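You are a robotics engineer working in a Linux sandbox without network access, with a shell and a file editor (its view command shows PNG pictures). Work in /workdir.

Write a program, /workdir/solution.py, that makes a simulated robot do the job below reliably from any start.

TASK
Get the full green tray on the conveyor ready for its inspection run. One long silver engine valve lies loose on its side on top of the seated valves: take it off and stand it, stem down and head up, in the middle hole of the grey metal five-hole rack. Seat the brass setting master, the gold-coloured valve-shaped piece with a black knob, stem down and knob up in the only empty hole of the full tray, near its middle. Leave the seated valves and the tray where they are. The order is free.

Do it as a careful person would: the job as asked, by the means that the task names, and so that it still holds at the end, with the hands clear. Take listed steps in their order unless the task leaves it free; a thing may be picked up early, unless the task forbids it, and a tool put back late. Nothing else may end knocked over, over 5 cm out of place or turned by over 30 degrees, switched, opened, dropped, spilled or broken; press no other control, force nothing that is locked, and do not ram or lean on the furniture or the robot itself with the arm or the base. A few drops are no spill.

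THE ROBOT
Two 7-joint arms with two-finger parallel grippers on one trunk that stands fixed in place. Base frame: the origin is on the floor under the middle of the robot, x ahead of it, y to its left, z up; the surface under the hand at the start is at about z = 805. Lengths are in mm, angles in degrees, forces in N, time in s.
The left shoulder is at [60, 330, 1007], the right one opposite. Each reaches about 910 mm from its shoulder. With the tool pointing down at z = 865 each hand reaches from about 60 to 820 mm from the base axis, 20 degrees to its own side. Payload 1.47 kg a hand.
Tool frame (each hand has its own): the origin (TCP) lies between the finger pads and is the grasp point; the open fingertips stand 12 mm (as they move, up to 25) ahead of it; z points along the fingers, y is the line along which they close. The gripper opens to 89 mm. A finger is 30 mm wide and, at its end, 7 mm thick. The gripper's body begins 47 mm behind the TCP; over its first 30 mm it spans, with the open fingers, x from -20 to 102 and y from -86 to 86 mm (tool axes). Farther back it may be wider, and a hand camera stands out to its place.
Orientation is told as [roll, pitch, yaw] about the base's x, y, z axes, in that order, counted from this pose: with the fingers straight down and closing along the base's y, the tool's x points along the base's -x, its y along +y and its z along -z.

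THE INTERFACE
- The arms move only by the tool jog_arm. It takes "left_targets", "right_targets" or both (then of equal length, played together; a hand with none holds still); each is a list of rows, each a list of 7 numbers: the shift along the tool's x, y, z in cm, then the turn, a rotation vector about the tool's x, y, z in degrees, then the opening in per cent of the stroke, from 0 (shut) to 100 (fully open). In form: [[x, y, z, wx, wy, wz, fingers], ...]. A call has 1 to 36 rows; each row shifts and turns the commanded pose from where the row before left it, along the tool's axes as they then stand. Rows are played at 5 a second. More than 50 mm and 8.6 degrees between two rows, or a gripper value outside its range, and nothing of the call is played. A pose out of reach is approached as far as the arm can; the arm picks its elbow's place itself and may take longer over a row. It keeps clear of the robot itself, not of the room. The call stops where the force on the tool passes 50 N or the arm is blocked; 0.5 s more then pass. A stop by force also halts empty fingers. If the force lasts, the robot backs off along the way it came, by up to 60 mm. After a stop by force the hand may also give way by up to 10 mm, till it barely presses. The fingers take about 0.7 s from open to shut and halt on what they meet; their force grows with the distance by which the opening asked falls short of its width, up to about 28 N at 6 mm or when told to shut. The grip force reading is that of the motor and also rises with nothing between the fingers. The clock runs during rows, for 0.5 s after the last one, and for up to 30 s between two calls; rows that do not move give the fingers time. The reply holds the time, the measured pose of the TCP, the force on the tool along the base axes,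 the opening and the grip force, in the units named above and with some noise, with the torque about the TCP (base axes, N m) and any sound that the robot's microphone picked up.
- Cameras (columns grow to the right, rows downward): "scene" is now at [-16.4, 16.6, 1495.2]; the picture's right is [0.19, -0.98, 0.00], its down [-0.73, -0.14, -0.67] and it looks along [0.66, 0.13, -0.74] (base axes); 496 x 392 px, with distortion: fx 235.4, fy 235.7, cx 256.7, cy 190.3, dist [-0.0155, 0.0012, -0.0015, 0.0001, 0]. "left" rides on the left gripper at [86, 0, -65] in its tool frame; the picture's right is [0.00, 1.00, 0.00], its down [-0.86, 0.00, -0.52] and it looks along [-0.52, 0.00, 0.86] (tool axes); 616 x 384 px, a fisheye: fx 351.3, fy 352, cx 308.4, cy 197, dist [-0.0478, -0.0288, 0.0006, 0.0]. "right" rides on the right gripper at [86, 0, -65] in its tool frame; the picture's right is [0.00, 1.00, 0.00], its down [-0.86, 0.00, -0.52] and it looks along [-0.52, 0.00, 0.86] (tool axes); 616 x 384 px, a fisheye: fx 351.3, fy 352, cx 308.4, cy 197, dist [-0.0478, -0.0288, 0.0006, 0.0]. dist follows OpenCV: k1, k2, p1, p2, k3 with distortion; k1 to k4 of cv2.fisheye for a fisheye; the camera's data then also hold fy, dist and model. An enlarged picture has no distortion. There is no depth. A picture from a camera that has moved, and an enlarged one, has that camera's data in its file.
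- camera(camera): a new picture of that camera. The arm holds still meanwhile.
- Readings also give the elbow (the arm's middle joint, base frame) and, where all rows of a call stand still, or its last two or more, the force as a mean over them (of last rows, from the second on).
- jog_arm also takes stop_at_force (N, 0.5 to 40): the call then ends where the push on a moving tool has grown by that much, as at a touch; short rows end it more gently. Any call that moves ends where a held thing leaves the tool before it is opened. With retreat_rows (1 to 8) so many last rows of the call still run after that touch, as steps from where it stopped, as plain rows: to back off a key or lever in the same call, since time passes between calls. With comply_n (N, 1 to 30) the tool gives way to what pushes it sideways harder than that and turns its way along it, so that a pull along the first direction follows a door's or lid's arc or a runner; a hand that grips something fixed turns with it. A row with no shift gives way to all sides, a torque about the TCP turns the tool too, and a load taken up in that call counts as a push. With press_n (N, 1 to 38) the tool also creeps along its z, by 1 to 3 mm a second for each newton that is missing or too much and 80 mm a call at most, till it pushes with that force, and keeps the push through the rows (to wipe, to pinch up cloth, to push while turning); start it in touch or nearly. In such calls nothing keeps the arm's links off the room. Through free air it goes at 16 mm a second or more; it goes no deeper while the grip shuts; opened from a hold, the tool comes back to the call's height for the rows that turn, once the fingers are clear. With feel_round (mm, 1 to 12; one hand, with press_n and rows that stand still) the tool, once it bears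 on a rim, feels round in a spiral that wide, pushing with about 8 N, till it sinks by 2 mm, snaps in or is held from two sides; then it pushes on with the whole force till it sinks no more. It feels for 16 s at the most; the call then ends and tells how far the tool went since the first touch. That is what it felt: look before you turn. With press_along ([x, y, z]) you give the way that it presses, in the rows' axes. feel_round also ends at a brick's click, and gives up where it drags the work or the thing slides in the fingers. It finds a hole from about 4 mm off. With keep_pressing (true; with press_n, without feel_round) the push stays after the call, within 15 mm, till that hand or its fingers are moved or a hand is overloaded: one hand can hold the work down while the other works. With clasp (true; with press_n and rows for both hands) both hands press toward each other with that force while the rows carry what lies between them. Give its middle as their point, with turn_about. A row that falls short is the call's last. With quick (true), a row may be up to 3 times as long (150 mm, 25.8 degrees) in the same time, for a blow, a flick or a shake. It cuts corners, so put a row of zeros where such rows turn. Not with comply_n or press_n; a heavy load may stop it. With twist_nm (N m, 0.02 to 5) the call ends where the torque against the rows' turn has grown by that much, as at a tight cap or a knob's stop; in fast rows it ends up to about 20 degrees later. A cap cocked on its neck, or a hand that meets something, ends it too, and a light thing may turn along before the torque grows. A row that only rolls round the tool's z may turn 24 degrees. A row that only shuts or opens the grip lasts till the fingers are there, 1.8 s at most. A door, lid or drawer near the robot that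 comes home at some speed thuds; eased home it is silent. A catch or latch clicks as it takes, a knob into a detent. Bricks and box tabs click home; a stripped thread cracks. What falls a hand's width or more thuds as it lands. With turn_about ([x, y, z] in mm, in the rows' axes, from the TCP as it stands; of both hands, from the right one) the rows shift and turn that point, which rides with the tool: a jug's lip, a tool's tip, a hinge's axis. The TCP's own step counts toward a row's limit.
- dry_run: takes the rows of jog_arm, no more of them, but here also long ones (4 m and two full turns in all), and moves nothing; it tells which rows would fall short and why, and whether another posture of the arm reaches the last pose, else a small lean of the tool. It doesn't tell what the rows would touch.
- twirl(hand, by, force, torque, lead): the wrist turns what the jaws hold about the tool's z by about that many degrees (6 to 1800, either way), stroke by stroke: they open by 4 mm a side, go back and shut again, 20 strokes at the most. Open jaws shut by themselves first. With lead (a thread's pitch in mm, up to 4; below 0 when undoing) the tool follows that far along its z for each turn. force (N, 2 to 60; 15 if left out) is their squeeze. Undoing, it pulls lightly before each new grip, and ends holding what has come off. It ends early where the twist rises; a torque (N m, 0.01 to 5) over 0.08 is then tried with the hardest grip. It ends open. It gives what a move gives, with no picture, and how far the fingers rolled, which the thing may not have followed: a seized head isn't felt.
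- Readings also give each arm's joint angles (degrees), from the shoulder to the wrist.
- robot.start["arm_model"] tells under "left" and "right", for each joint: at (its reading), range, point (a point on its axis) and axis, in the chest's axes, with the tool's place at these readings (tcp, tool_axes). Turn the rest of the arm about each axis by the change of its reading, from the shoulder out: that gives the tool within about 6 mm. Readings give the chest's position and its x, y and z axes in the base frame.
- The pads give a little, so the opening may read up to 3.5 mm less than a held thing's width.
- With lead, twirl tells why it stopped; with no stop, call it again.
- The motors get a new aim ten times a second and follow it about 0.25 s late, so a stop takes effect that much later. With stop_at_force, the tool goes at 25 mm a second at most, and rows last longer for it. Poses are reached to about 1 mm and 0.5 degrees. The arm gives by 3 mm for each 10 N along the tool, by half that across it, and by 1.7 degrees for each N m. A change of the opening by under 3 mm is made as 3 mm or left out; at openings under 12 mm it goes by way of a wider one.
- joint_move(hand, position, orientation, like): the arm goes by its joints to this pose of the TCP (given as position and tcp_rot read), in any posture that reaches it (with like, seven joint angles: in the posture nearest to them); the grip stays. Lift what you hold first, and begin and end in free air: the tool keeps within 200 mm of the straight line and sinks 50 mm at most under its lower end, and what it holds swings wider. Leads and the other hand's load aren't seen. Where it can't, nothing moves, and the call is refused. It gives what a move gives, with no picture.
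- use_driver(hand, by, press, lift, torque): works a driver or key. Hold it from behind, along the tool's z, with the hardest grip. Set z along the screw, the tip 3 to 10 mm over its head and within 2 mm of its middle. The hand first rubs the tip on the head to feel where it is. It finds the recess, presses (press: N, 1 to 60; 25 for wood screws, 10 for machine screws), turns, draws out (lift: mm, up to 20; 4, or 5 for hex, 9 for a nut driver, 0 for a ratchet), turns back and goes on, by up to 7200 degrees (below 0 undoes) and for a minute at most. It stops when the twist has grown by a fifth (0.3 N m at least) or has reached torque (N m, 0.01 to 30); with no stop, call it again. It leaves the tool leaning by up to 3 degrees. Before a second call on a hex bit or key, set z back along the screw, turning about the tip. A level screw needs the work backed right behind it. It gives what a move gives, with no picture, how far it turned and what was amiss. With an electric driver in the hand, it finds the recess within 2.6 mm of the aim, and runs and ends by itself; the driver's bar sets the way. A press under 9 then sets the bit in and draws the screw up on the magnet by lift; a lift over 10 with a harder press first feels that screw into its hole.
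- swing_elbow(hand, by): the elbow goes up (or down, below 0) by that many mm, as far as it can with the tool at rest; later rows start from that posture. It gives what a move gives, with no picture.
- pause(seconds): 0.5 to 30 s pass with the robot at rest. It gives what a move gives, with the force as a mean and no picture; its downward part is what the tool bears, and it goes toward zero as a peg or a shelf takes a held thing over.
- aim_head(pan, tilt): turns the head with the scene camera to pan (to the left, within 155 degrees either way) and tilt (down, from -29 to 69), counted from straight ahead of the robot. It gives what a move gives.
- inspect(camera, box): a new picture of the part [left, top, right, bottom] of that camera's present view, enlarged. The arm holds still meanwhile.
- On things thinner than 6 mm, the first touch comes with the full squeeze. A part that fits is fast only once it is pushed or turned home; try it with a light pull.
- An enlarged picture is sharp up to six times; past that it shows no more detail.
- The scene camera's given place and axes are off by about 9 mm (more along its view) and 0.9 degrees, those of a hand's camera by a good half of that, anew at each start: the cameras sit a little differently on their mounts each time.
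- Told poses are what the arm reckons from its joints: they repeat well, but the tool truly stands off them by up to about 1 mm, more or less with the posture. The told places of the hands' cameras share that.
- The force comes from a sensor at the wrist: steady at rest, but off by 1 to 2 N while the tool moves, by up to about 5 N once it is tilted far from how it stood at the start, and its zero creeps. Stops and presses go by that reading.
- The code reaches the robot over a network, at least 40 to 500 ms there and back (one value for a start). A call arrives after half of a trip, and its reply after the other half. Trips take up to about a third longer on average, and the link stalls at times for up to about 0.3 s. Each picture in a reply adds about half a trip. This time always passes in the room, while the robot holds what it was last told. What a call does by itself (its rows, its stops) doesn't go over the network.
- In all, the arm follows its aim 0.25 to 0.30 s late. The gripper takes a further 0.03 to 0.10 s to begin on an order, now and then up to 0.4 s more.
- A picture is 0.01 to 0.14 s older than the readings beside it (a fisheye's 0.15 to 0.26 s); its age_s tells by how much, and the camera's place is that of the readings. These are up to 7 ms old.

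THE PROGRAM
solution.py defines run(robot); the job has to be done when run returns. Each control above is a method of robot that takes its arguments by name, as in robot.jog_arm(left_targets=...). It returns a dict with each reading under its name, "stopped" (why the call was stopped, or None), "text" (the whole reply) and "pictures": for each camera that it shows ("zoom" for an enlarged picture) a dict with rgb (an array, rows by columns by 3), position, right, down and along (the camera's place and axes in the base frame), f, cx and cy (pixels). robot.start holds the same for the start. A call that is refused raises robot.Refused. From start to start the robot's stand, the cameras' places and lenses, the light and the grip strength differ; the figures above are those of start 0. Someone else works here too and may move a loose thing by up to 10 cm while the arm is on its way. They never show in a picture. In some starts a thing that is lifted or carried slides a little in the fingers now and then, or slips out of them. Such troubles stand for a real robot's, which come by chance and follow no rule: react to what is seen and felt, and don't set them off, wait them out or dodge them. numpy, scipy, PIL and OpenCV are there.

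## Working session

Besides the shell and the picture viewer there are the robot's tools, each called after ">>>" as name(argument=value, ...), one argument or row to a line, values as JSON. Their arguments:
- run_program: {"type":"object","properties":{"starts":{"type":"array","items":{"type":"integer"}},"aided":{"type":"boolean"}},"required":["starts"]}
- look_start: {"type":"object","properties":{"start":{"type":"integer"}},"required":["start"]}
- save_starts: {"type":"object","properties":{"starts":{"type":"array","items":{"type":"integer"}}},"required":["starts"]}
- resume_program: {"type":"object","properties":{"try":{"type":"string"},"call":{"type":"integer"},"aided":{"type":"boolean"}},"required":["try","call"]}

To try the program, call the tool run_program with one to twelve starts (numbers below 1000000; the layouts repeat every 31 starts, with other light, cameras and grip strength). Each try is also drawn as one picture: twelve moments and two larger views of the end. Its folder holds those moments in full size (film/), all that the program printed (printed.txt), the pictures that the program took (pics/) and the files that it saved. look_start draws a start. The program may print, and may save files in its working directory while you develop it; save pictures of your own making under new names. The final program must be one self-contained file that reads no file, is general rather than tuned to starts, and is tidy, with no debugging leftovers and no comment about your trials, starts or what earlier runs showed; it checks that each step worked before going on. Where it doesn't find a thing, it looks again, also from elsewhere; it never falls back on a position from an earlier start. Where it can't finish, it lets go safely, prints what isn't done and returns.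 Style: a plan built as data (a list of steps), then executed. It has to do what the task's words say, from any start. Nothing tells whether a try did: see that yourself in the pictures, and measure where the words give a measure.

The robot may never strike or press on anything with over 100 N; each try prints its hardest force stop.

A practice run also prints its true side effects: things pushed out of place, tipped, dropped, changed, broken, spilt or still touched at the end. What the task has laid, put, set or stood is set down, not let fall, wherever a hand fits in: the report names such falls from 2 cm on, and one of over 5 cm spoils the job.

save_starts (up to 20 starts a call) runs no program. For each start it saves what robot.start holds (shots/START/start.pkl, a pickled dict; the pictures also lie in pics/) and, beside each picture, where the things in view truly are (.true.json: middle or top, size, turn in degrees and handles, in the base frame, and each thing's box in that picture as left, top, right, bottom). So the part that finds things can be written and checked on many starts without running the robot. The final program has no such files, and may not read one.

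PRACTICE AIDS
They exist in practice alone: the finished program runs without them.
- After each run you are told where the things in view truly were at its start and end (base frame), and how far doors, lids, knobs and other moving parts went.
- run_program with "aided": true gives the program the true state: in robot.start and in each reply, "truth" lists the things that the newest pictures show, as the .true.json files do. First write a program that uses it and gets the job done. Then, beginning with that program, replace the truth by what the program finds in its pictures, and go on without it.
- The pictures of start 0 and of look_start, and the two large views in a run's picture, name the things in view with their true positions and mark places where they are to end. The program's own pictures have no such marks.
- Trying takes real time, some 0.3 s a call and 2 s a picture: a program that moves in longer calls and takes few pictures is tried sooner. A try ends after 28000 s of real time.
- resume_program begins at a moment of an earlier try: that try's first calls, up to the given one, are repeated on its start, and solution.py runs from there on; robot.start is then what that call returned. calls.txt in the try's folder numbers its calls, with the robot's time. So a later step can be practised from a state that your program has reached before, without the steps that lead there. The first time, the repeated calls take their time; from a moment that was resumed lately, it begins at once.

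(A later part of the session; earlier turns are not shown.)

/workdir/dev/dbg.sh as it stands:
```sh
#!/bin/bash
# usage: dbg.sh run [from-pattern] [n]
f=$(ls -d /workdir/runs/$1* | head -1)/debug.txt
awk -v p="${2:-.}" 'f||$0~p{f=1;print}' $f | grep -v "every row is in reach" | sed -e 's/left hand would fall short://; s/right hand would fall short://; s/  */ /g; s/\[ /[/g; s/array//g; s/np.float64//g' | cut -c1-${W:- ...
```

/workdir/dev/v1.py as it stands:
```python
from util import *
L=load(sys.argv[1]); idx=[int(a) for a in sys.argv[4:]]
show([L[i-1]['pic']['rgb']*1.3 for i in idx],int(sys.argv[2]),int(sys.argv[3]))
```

View /workdir/pics/s.png

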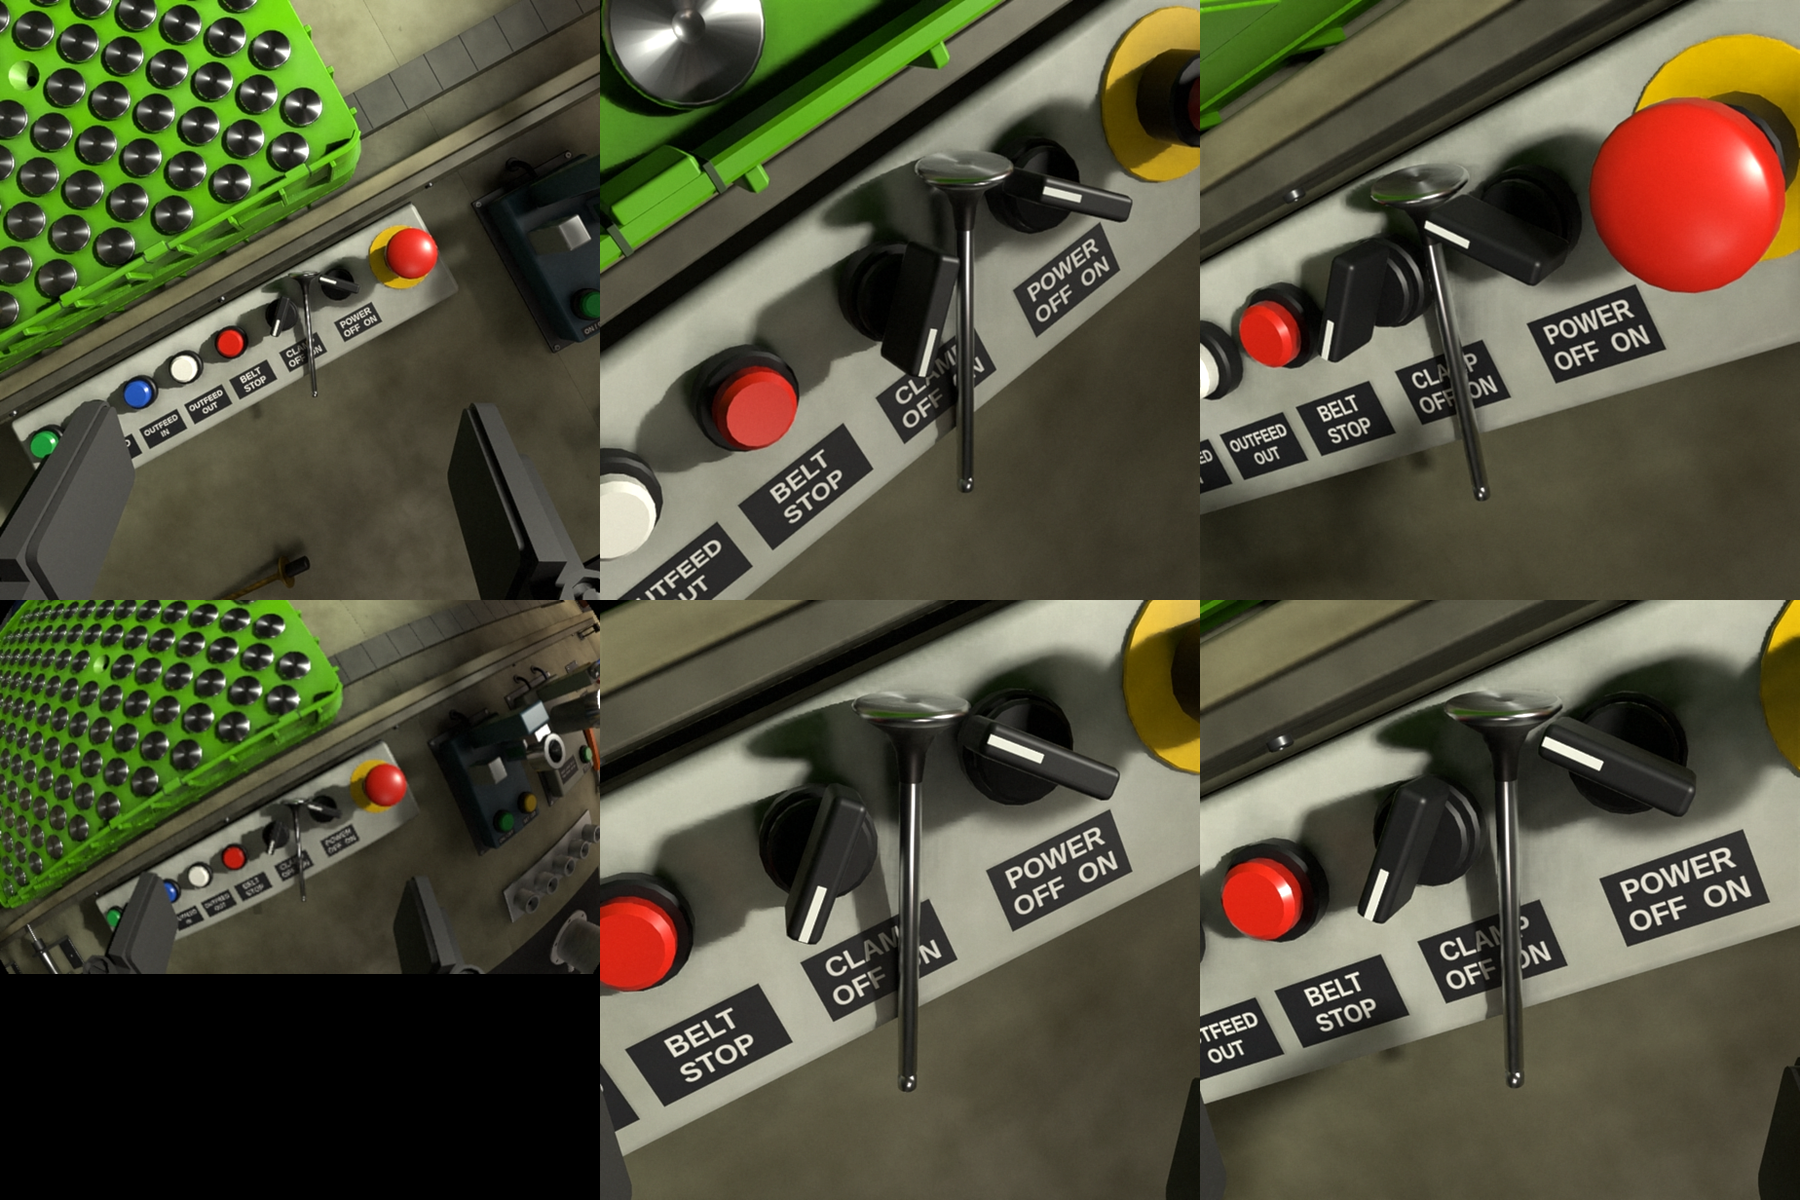

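```bash
cd /workdir/dev; W=200 ./dbg.sh 018_start5 "FORCED" 400 | grep -v -e "^spot" -e "^colour" | cut -c1-200 | head -75 | grep -v "^pic" | tail -42; cat sl.sh; ./sl.sh 01 2>/dev/null | head -60
```

```text
play 241.6 play_with_drops l [519.6 -116.2 950. ] off [-0.4 -1. 1.1] J [91 62 -74 67 32 81 19] ez 1134 F [0.2, -0.4, 0.0] open 88.7 
hover (-15, 1, -22) [584.6 -92.03 874.28] [477.67 -75.27 854.65] 0.41
play 246.1 play_with_drops l [519.4 -117. 951.3] off [0. -0.1 -0.1] J [91 61 -74 67 32 81 19] ez 1135 F [0.1, -0.3, 0.0] open 15.1 
play 248.0 play_with_drops l [538.5 -96. 895. ] off [-13.3 -14.5 40.3] J [91 63 -75 70 34 79 18] ez 1129 F [-0.3, -0.1, 1.0] open 15.1 stopped in row 6 (left hand): the force on the tool changed by as
play 249.9 play_with_drops l [503.7 -132.5 1008.2] off [-0.4 -0.1 -0.3] J [87 59 -74 55 30 91 21] ez 1145 F [-0.1, 0.3, 0.0] open 15.1 
TROUBLE stand the loose valve in the rack's middle hole the fingers met something on the way down
play 251.6 play_with_drops l [481.7 -155.1 1080.5] off [4.5 4.8 -16.2] J [71 60 -66 24 29 108 28] ez 1134 F [-0.6, 0.2, 0.0] open 15.1 ['left hand out of reach, approached as far as the arm can: row 5
play 252.5 play_with_drops l [481.7 -155.1 1080.5] off [2.9 5.3 -15.1] J [69 61 -66 20 30 110 28] ez 1131 F [-0.5, 0.1, -0.2] open 15.1 ['left hand out of reach, approached as far as the arm can: row 
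play 253.4 play_with_drops l [481.7 -155.1 1080.5] off [2.8 5.9 -13.7] J [68 61 -65 19 29 110 28] ez 1130 F [-0.7, 0.2, 0.0] open 15.1 ['left hand out of reach, approached as far as the arm can: row 1
TROUBLE stand the loose valve in the rack's middle hole the left arm did not get there: it fell short
play 254.3 play_with_drops l [462.7 -171.7 1139.4] off [20.5 22.9 -70.3] J [69 60 -65 20 28 110 28] ez 1132 F [-0.2, 0.0, -0.2] open 15.1 ['left hand out of reach, approached as far as the arm can: ro
TROUBLE stand the loose valve in the rack's middle hole the left arm did not get there: it fell short
play 255.2 play_with_drops l [461.5 -171.2 1141.8] off [20. 22.5 -70.9] J [70 60 -65 22 28 110 28] ez 1135 F [-0.3, 0.0, 0.0] open 15.1 ['left hand out of reach, approached as far as the arm can: row 
TROUBLE stand the loose valve in the rack's middle hole the left arm did not get there: it fell short
play 256.1 play_with_drops l [459.7 -171.2 1143.5] off [20.6 22.7 -70.6] J [70 60 -65 22 28 110 28] ez 1136 F [-0.5, -0.1, 0.3] open 15.1 ['left hand out of reach, approached as far as the arm can: ro
TROUBLE stand the loose valve in the rack's middle hole the left arm did not get there: it fell short
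play 257.0 play_with_drops l [458.6 -170.9 1145.6] off [21.4 23.2 -71.1] J [70 59 -64 21 27 110 28] ez 1136 F [-0.8, 0.3, 0.3] open 15.1 ['left hand out of reach, approached as far as the arm can: row
TROUBLE stand the loose valve in the rack's middle hole the left arm did not get there: it fell short
play 257.9 play_with_drops l [458.5 -169.8 1147.4] off [20. 21.6 -71.1] J [70 59 -64 22 27 110 28] ez 1138 F [-0.5, 0.1, 0.1] open 15.1 ['left hand out of reach, approached as far as the arm can: row 
TROUBLE seat the brass master in the tray's empty hole the left arm did not get there: it fell short
play 258.8 play_with_drops l [457. -170.3 1149.2] off [20.4 22.5 -71. ] J [70 59 -64 22 27 110 28] ez 1139 F [-0.2, -0.1, -0.2] open 15.1 ['left hand out of reach, approached as far as the arm can: ro
TROUBLE seat the brass master in the tray's empty hole the left arm did not get there: it fell short
play 259.7 play_with_drops l [455.9 -169.9 1151.1] off [20. 22.4 -71.2] J [70 59 -64 22 26 110 28] ez 1140 F [-0.6, 0.3, -0.1] open 15.1 ['left hand out of reach, approached as far as the arm can: row
TROUBLE seat the brass master in the tray's empty hole the left arm did not get there: it fell short
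play 260.6 play_with_drops l [454.4 -169.6 1152.8] off [21.7 22.5 -72.1] J [71 58 -63 22 26 110 28] ez 1140 F [-0.4, 0.0, 0.2] open 15.1 ['left hand out of reach, approached as far as the arm can: row
TROUBLE seat the brass master in the tray's empty hole the left arm did not get there: it fell short
play 261.5 play_with_drops l [454.5 -169.2 1153.5] off [20.4 22.6 -71. ] J [71 58 -63 22 26 110 28] ez 1141 F [0.0, 0.1, 0.1] open 15.1 ['left hand out of reach, approached as far as the arm can: row 
TROUBLE seat the brass master in the tray's empty hole the left arm did not get there: it fell short
play 262.6 play_with_drops l [453.3 -168.7 1155.3] off [20.5 22.7 -70.7] J [71 58 -63 22 25 110 28] ez 1142 F [-0.3, -0.2, 0.0] open 15.1 ['left hand out of reach, approached as far as the arm can: ro
TROUBLE seat the brass master in the tray's empty hole the left arm did not get there: it fell short
play 263.5 play_with_drops l [452.2 -168.1 1157.4] off [20.2 22.4 -71.6] J [71 58 -62 22 25 110 28] ez 1143 F [0.1, -0.1, -0.1] open 15.1 ['left hand out of reach, approached as far as the arm can: ro
TROUBLE stand the loose valve in the rack's middle hole the left arm did not get there: it fell short
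play 264.4 play_with_drops l [451.2 -167.5 1158.8] off [20.3 21.8 -70.8] J [71 57 -62 22 25 110 28] ez 1144 F [-0.4, -0.3, -0.1] open 15.1 ['left hand out of reach, approached as far as the arm can: r
TROUBLE stand the loose valve in the rack's middle hole the left arm did not get there: it fell short
play 265.3 play_with_drops l [450.2 -167.3 1161.1] off [20.2 21.6 -71.9] J [71 57 -62 22 25 111 28] ez 1145 F [-0.4, -0.1, 0.1] open 15.1 ['left hand out of reach, approached as far as the arm can: ro
TROUBLE stand the loose valve in the rack's middle hole the left arm did not get there: it fell short
play 266.2 play_with_drops l [449.1 -167.3 1162.3] off [19.4 22.4 -67.4] J [70 57 -61 20 24 112 28] ez 1143 F [-0.2, 0.1, -0.1] open 15.1 ['left hand out of reach, approached as far as the arm can: ro
TROUBLE move the hands clear the left arm did not get there: it fell short
play 267.1 play_with_drops l [446.8 -166.3 1167.9] off [20.1 21.6 -71.4] J [69 57 -58 18 23 113 29] ez 1142 F [0.1, 0.0, -0.1] open 15.1 ['left hand out of reach, approached as far as the arm can: row
TROUBLE move the hands clear the left arm did not get there: it fell short
play 268.1 play_with_drops l [445.2 -166.1 1169.5] off [21. 21.9 -71.1] J [70 56 -59 21 22 112 29] ez 1147 F [-0.4, 0.5, -0.1] open 15.1 ['left hand out of reach, approached as far as the arm can: row
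TROUBLE move the hands clear the left arm did not get there: it fell short
#!/bin/bash
for d in /workdir/runs/$1*; do echo "== $d"; grep -v "^dry" $d/debug.txt | awk '/^held/{print; f=1; next} f&&/^play/&&/ l \[/{print} /TROUBLE/{ if(f) print; f=0; g=1} /let_go/{f=0} g&&/^pic/{print; g=0}' | sed -e 's/  */ /g; s/\[ /[/g; s/ J \[[^]]*\] ez [0-9]*//; s/stopped in row/row/; s/(left hand): the//' | cut -c1-150; done
== /workdir/runs/010_start1
pic 3 right right calibrate [('l', 770, -5, 938, 180, 84), ('b', 360, 170, 814, 0, 83)]
== /workdir/runs/010_start2
held [35.53 -0.58 41.21] [-0.92 0. -0.39]
held [33.8 -0.69 -0.34] [-0.85 0.01 0.53]
TROUBLE seat the brass master in the tray's empty hole the fingers shut to 27.2 mm, not on the brass master
pic 33 zoom left overview [('l', 262, -323, 868, 97, 1), ('b', 303, 171, 814, 1, 83), ('v', 263, -324, 826, 0, 0)]
pic 37 zoom left overview [('l', 262, -323, 868, 97, 1), ('b', 308, 172, 814, 1, 83), ('v', 263, -324, 826, 0, 0)]
held [-15.15 0.41 23.67] [-0.85 -0. 0.53]
TROUBLE seat the brass master in the tray's empty hole the brass master slipped out of the fingers
== /workdir/runs/010_start3
pic 4 right right calibrate [('l', 770, 45, 938, 180, 84), ('b', 360, 220, 814, 0, 83)]
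== /workdir/runs/010_start4
held [36.02 -1.71 39.48] [-0.91 0. -0.41]
TROUBLE stand the loose valve in the rack's middle hole the left arm did not get there: it fell short
pic 20 right right find_rack [('l', 770, -7, 963, -117, 84), ('b', 360, 170, 814, 0, 83)]
pic 22 right right find_rack [('l', 314, -323, 1021, 128, 6), ('b', 360, 170, 814, 0, 83), ('v', 315, -325, 826, 0, 0)]
== /workdir/runs/010_start5
held [34.3 -0.58 40.97] [-0.91 0. -0.42]
held [30.18 0.81 -2.26] [-0.81 0. 0.59]
held [-16.64 1.7 23.13] [-0.86 0. 0.52]
== /workdir/runs/010_start6
held [36.53 -0.85 39.38] [-0.91 0.01 -0.41]
held [32.63 -0.45 1.32] [-0.83 0. 0.56]
held [-15.08 -0.79 23.18] [-0.85 -0. 0.52]
== /workdir/runs/011_start1
held [32.04 -0.05 47.9 ] [-0.84 0. -0.55]
play 150.2 close_on l [758.4 -5.1 986.1] off [0.4 0.2 -0.3] F [0.1, 0.1, -0.5] open 5.7 
play 157.7 lay_down l [308.2 0.1 855.7] off [0.2 -0.9 -0.2] F [-0.3, -0.5, -0.4] open 5.7 
play 161.5 lay_down l [308.2 0.1 833.7] off [0.7 1. 1.7] F [-0.5, -0.1, 1.2] open 5.7 row 15  force on the tool changed by as much as was asked; the c
play 163.2 let_go l [308.9 1.1 835.4] off [-0.3 -0.2 -0.2] F [-0.9, -0.4, 0.0] open 54.8 
held [32.76 0.22 2.87] [-0.86 0. 0.51]
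play 209.1 close_on l [313.4 -32.3 863.2] off [-0. -0.3 0.7] F [0.2, 0.3, 0.3] open 5.7 
play 210.6 bring_over l [307.1 -307.5 956.3] off [5.3 240.6 -42.6] F [0.4, 0.0, -0.1] open 0.0 row 5  held thing left the tool; the commanded pose is 
TROUBLE stand the loose valve in the rack's middle hole the long valve slipped out of the fingers
pic 23 right right find_rack [('l', 314, -4, 813, 14, 84), ('b', 360, 170, 814, 0, 83), ('v', 315, -325, 826, 0, 0)]
held [32.46 -0.88 2.08] [-0.86 0. 0.51]
play 272.6 close_on l [313.8 -35.7 862.8] off [0.4 -0.7 0.3] F [0.5, 0.1, 0.2] open 5.7 
play 275.6 bring_over l [307.3 -308.3 956.1] off [3.8 123.6 -7.8] F [0.2, -0.3, 0.4] open 0.0 row 12  held thing left the tool; the commanded pose is 
TROUBLE stand the loose valve in the rack's middle hole the long valve slipped out of the fingers
pic 29 right right find_rack [('l', 322, -130, 813, 17, 84), ('b', 360, 170, 814, 0, 83), ('v', 315, -325, 826, 0, 0)]
pic 34 right right find_rack [('l', 322, -130, 813, 17, 84), ('b', 360, 170, 814, 0, 83), ('v', 315, -325, 826, 0, 0)]
pic 39 right right find_rack [('l', 322, -130, 813, 17, 84), ('b', 360, 170, 814, 0, 83), ('v', 315, -325, 826, 0, 0)]
pic 44 right right find_rack [('l', 322, -130, 813, 17, 84), ('b', 360, 170, 814, 0, 83), ('v', 315, -325, 826, 0, 0)]
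pic 49 zoom left overview [('l', 322, -130, 813, 17, 84), ('b', 360, 170, 814, 0, 83)]
held [-17.31 0.45 25.3 ] [-0.85 0. 0.53]
play 532.0 close_on l [359.4 99. 862.9] off [0.5 -0.3 -0.3] F [0.3, 0.4, 0.4] open 11.9 
play 533.4 bring_over l [807.3 95.6 1082. ] off [-447.2 2.9 -133.5] F [0.4, 0.2, 1.0] open 0.0 row 4  held thing left the tool; the commanded pose is 
TROUBLE seat the brass master in the tray's empty hole the brass master slipped out of the fingers
pic 55 zoom left overview [('l', 322, -130, 813, 17, 84), ('b', 350, 163, 814, 154, 83), ('v', 315, -325, 826, 0, 0)]
held [-17.09 0.07 25. ] [-0.85 -0. 0.53]
play 590.0 close_on l [338.5 93.1 863. ] off [0.2 -0.2 -0.1] F [0.1, 0.2, 0.4] open 11.6 
play 596.9 bring_over l [807.5 95.5 1081.7] off [0.4 -0.1 0.1] F [-0.6, 0.0, 0.0] open 11.6 
play 612.5 settle l [808.7 95.3 1073.9] off [0. 0.4 0.3] F [-0.4, 0.0, -0.1] open 11.6 
play 620.4 insert l [808.7 95.3 966.9] off [-1.1 0.2 0. ] F [-0.1, 0.0, -0.3] open 11.6 
play 622.8 insert l [808.7 95.3 958.9] off [-0.6 0.3 0.6] F [-0.3, -0.1, 1.3] open 11.6 
play 624.4 let_go l [808.1 95.6 959.5] off [0.1 0.1 -0.4] F [-0.4, 0.1, 0.3] open 55.1 
pic 68 right right find_rack [('l', 322, -130, 813, 17, 84), ('b', 817, 89, 891, 162, 2), ('v', 315, -325, 826, 0, 0)]
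== /workdir/runs/011_start2
held [34.41 -0.17 42.82] [-0.91 -0. -0.42]
```

```bash
cd /workdir/dev; grep "^pic" /workdir/runs/018_start0/debug.txt | cut -c1-60 | head -26; python3 v1.py 018_start0 3 620 1 12 13 17 18 19
```

```text
pic 1 scene scene survey [('l', 770, 45, 938, 180, 84), ('b'
pic 2 right right calibrate [('l', 770, 45, 938, 180, 84), (
pic 3 right right calibrate [('l', 770, 45, 938, 180, 84), (
pic 4 right right calibrate [('l', 770, 45, 938, 180, 84), (
pic 5 right right calibrate [('l', 770, 45, 938, 180, 84), (
pic 6 right right calibrate [('l', 770, 45, 938, 180, 84), (
pic 7 left left calibrate [('l', 770, 45, 938, 180, 84), ('b
pic 8 left left calibrate [('l', 770, 45, 938, 180, 84), ('b
pic 9 left left calibrate [('l', 770, 45, 938, 180, 84), ('b
pic 10 left left calibrate [('l', 770, 45, 938, 180, 84), ('
pic 11 left left calibrate [('l', 770, 45, 938, 180, 84), ('
pic 12 zoom left overview [('l', 770, 45, 938, 180, 84), ('b
pic 13 zoom left overview [('l', 770, 45, 938, 180, 84), ('b
pic 14 zoom left overview [('l', 770, 45, 938, 180, 84), ('b
pic 15 zoom left overview [('l', 770, 45, 938, 180, 84), ('b
pic 16 zoom left overview [('l', 770, 45, 938, 180, 84), ('b
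pic 17 zoom left overview [('l', 770, 45, 938, 180, 84), ('b
pic 18 left left find_rest [('l', 770, 45, 938, 180, 84), ('
pic 19 right right find_rack [('l', 770, 45, 938, 180, 84), 
pic 20 zoom right find_rack [('l', 770, 45, 938, 180, 84), (
pic 21 zoom left overview [('l', 770, 45, 938, 180, 84), ('b
pic 22 zoom left find [('l', 770, 45, 938, 180, 84), ('b', 3
pic 23 zoom left find [('l', 770, 45, 938, 180, 84), ('b', 3
pic 24 zoom left pick [('l', 770, 45, 938, 180, 84), ('b', 3
pic 25 zoom left overview [('l', 551, 53, 860, -103, 83), ('
pic 26 zoom left find [('l', 551, 53, 860, -103, 83), ('b', 
```

View /workdir/pics/s.png

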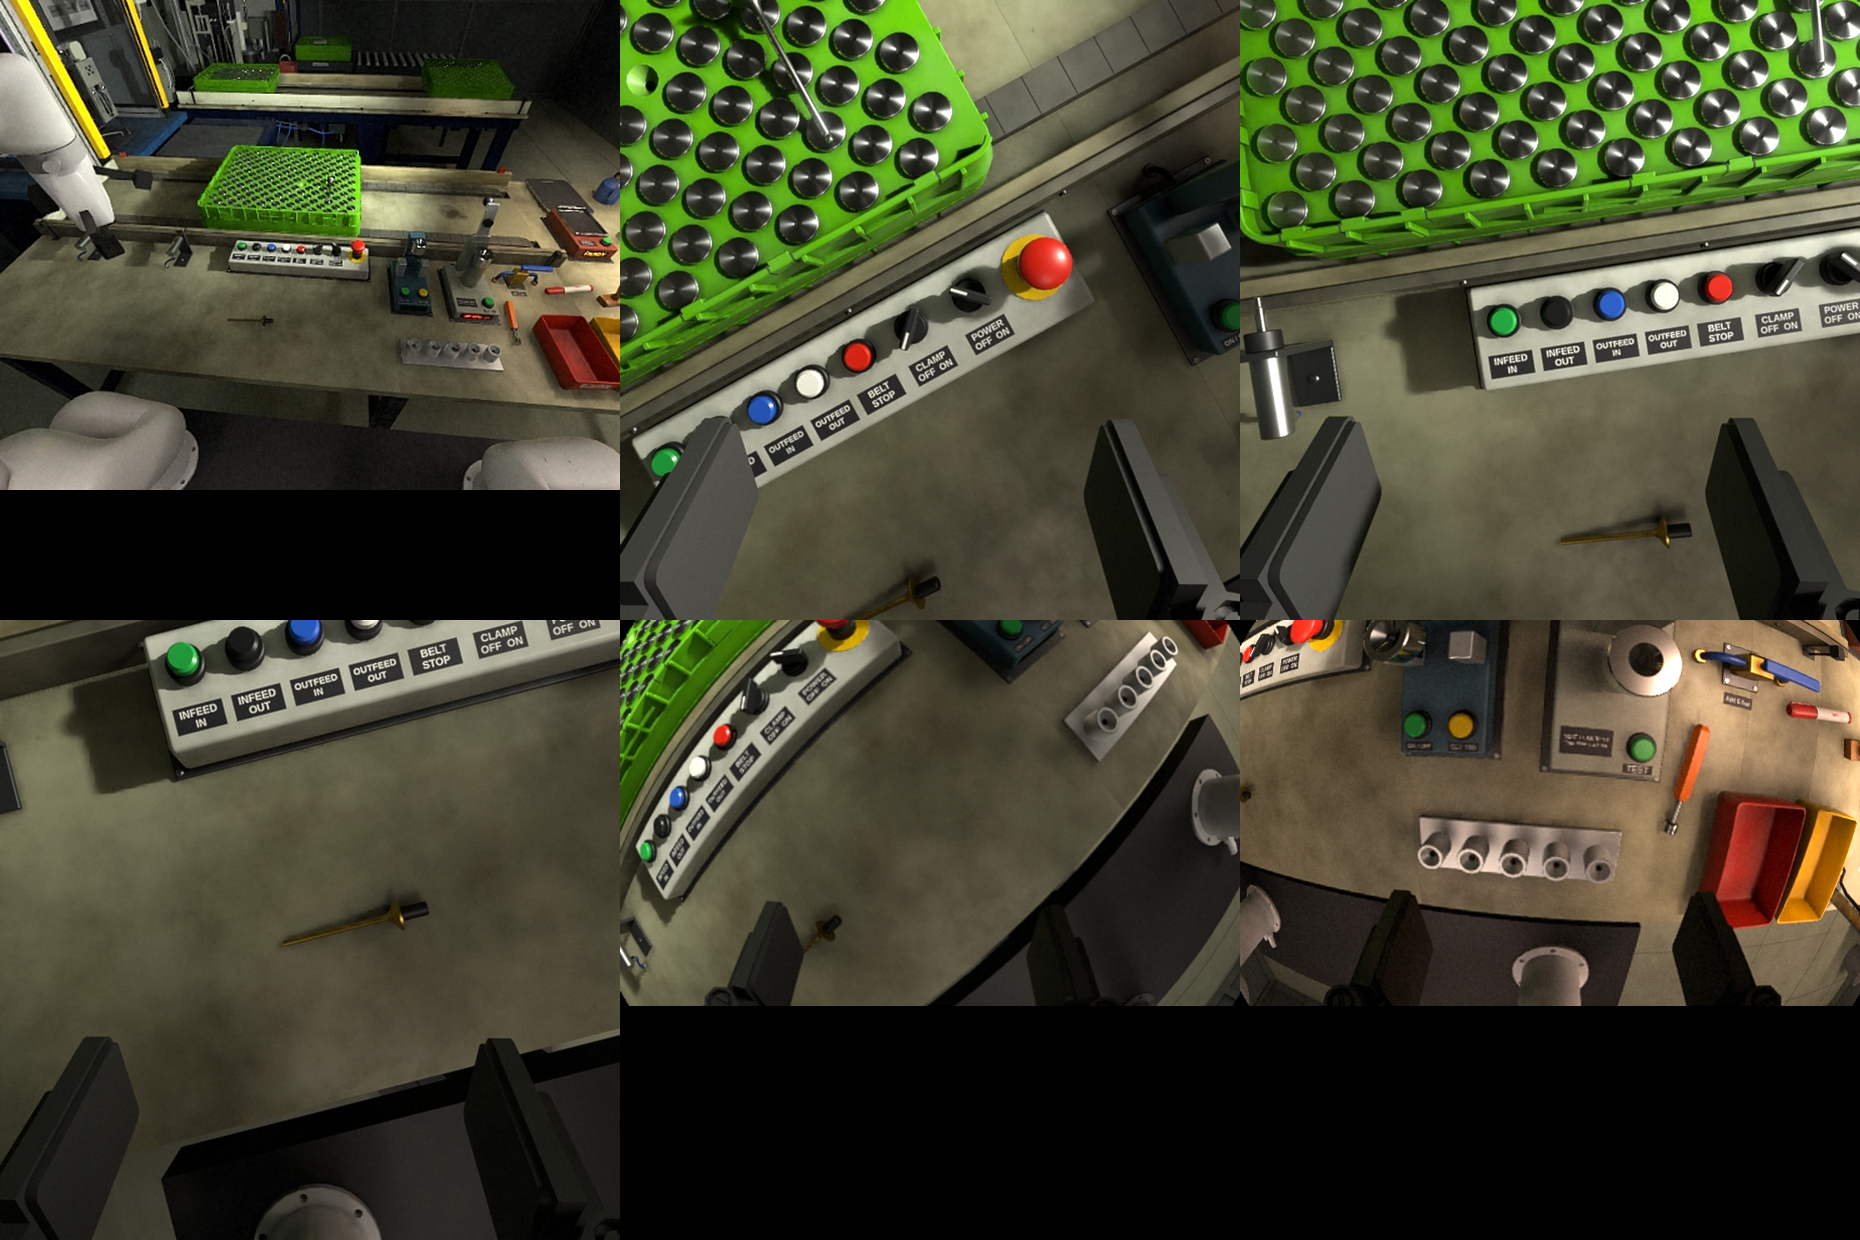

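```bash
cd /workdir/runs; for d in 01[0-7]*; do grep -v "^dry" $d/debug.txt 2>/dev/null | awk -v d=$d '/^held/{h=1; t0=""} h&&/^play/{ if(t0==""){t0=$2}; if($0~/held thing left/){ sub(/ J \[[^]]*\] ez [0-9]*/,""); print d, "t0",t0, $0; h=0} }' | sed -e 's/  */ /g; s/\[ /[/g' | cut -c1-170; done; grep -c "^held" 01[1-7]*/debug.txt
```

```text
010_start2 t0 442.4 play 446.4 left [758.6 94.8 1077.6] off [-342.7 11.2 -60.4] 74.66 [-36 71 121 117 -70 117 8] el [302 453 1130] F [-0.3, -0.5, -0.2] open 0.0 stopped i
011_start1 t0 209.1 play 210.6 bring_over l [307.1 -307.5 956.3] off [5.3 240.6 -42.6] F [0.4, 0.0, -0.1] open 0.0 stopped in row 5 (left hand): the held thing left the t
011_start1 t0 272.6 play 275.6 bring_over l [307.3 -308.3 956.1] off [3.8 123.6 -7.8] F [0.2, -0.3, 0.4] open 0.0 stopped in row 12 (left hand): the held thing left the t
011_start1 t0 532.0 play 533.4 bring_over l [807.3 95.6 1082. ] off [-447.2 2.9 -133.5] F [0.4, 0.2, 1.0] open 0.0 stopped in row 4 (left hand): the held thing left the t
011_start2 t0 326.8 play 329.3 bring_over l [259.4 -307.4 956.8] off [-18.2 242.2 -39.9] F [-0.1, 0.1, 0.0] open 0.0 stopped in row 5 (left hand): the held thing left the
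011_start3 t0 150.2 play 152.9 lay_down l [308.5 44.7 856.8] off [289.6 -0.6 141.5] F [-0.3, 0.8, 0.4] open 0.0 stopped in row 10 (left hand): the held thing left the too
011_start3 t0 363.4 play 363.4 close_on l [303.1 16.9 863.3] off [-0.5 -0.2 0.3] F [0.0, 0.8, 0.1] open 0.0 stopped in row 3 (left hand): the held thing left the tool; th
011_start3 t0 438.9 play 438.9 close_on l [302.2 17.2 863.8] off [-0.5 0. -0.4] F [0.0, 0.5, 0.5] open 0.0 stopped in row 3 (left hand): the held thing left the tool; the
011_start3 t0 622.5 play 622.5 close_on l [360.3 148.2 862.8] off [0.5 0. 0.1] F [-0.4, 0.9, 0.4] open 0.0 stopped in row 3 (left hand): the held thing left the tool; the
011_start4 t0 332.0 play 336.1 bring_over l [808.4 94.1 1082. ] off [-260.6 4.1 -27.6] F [0.6, -0.5, 0.7] open 0.0 stopped in row 17 (left hand): the held thing left the 
011_start4 t0 437.5 play 438.9 lay_down l [339.3 -40.3 854.9] off [109.6 -53.2 88.8] F [0.4, -0.1, 0.7] open 0.0 stopped in row 4 (left hand): the held thing left the too
011_start4 t0 549.0 play 549.0 close_on l [330.7 -53.6 863.5] off [-0.7 -0.6 0.4] F [0.6, -0.2, 0.5] open 0.0 stopped in row 3 (left hand): the held thing left the tool; 
011_start4 t0 597.0 play 597.0 close_on l [348.8 -55.3 863.7] off [-0.5 -0.7 -0.2] F [0.6, -0.4, 0.5] open 0.0 stopped in row 3 (left hand): the held thing left the tool;
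011_start4 t0 735.3 play 737.5 bring_over l [808.7 93.9 1081.9] off [-393.7 101. -82.1] F [1.3, -0.4, 0.1] open 0.0 stopped in row 7 (left hand): the held thing left the 
011_start1/debug.txt:5
011_start2/debug.txt:5
011_start3/debug.txt:7
011_start4/debug.txt:9
012_start5/debug.txt:3
012_start6/debug.txt:3
013_start3/debug.txt:0
014_start3/debug.txt:0
015_start3/debug.txt:0
016_start3/debug.txt:0
017_start0/debug.txt:0
017_start5/debug.txt:0
017_start6/debug.txt:0
```

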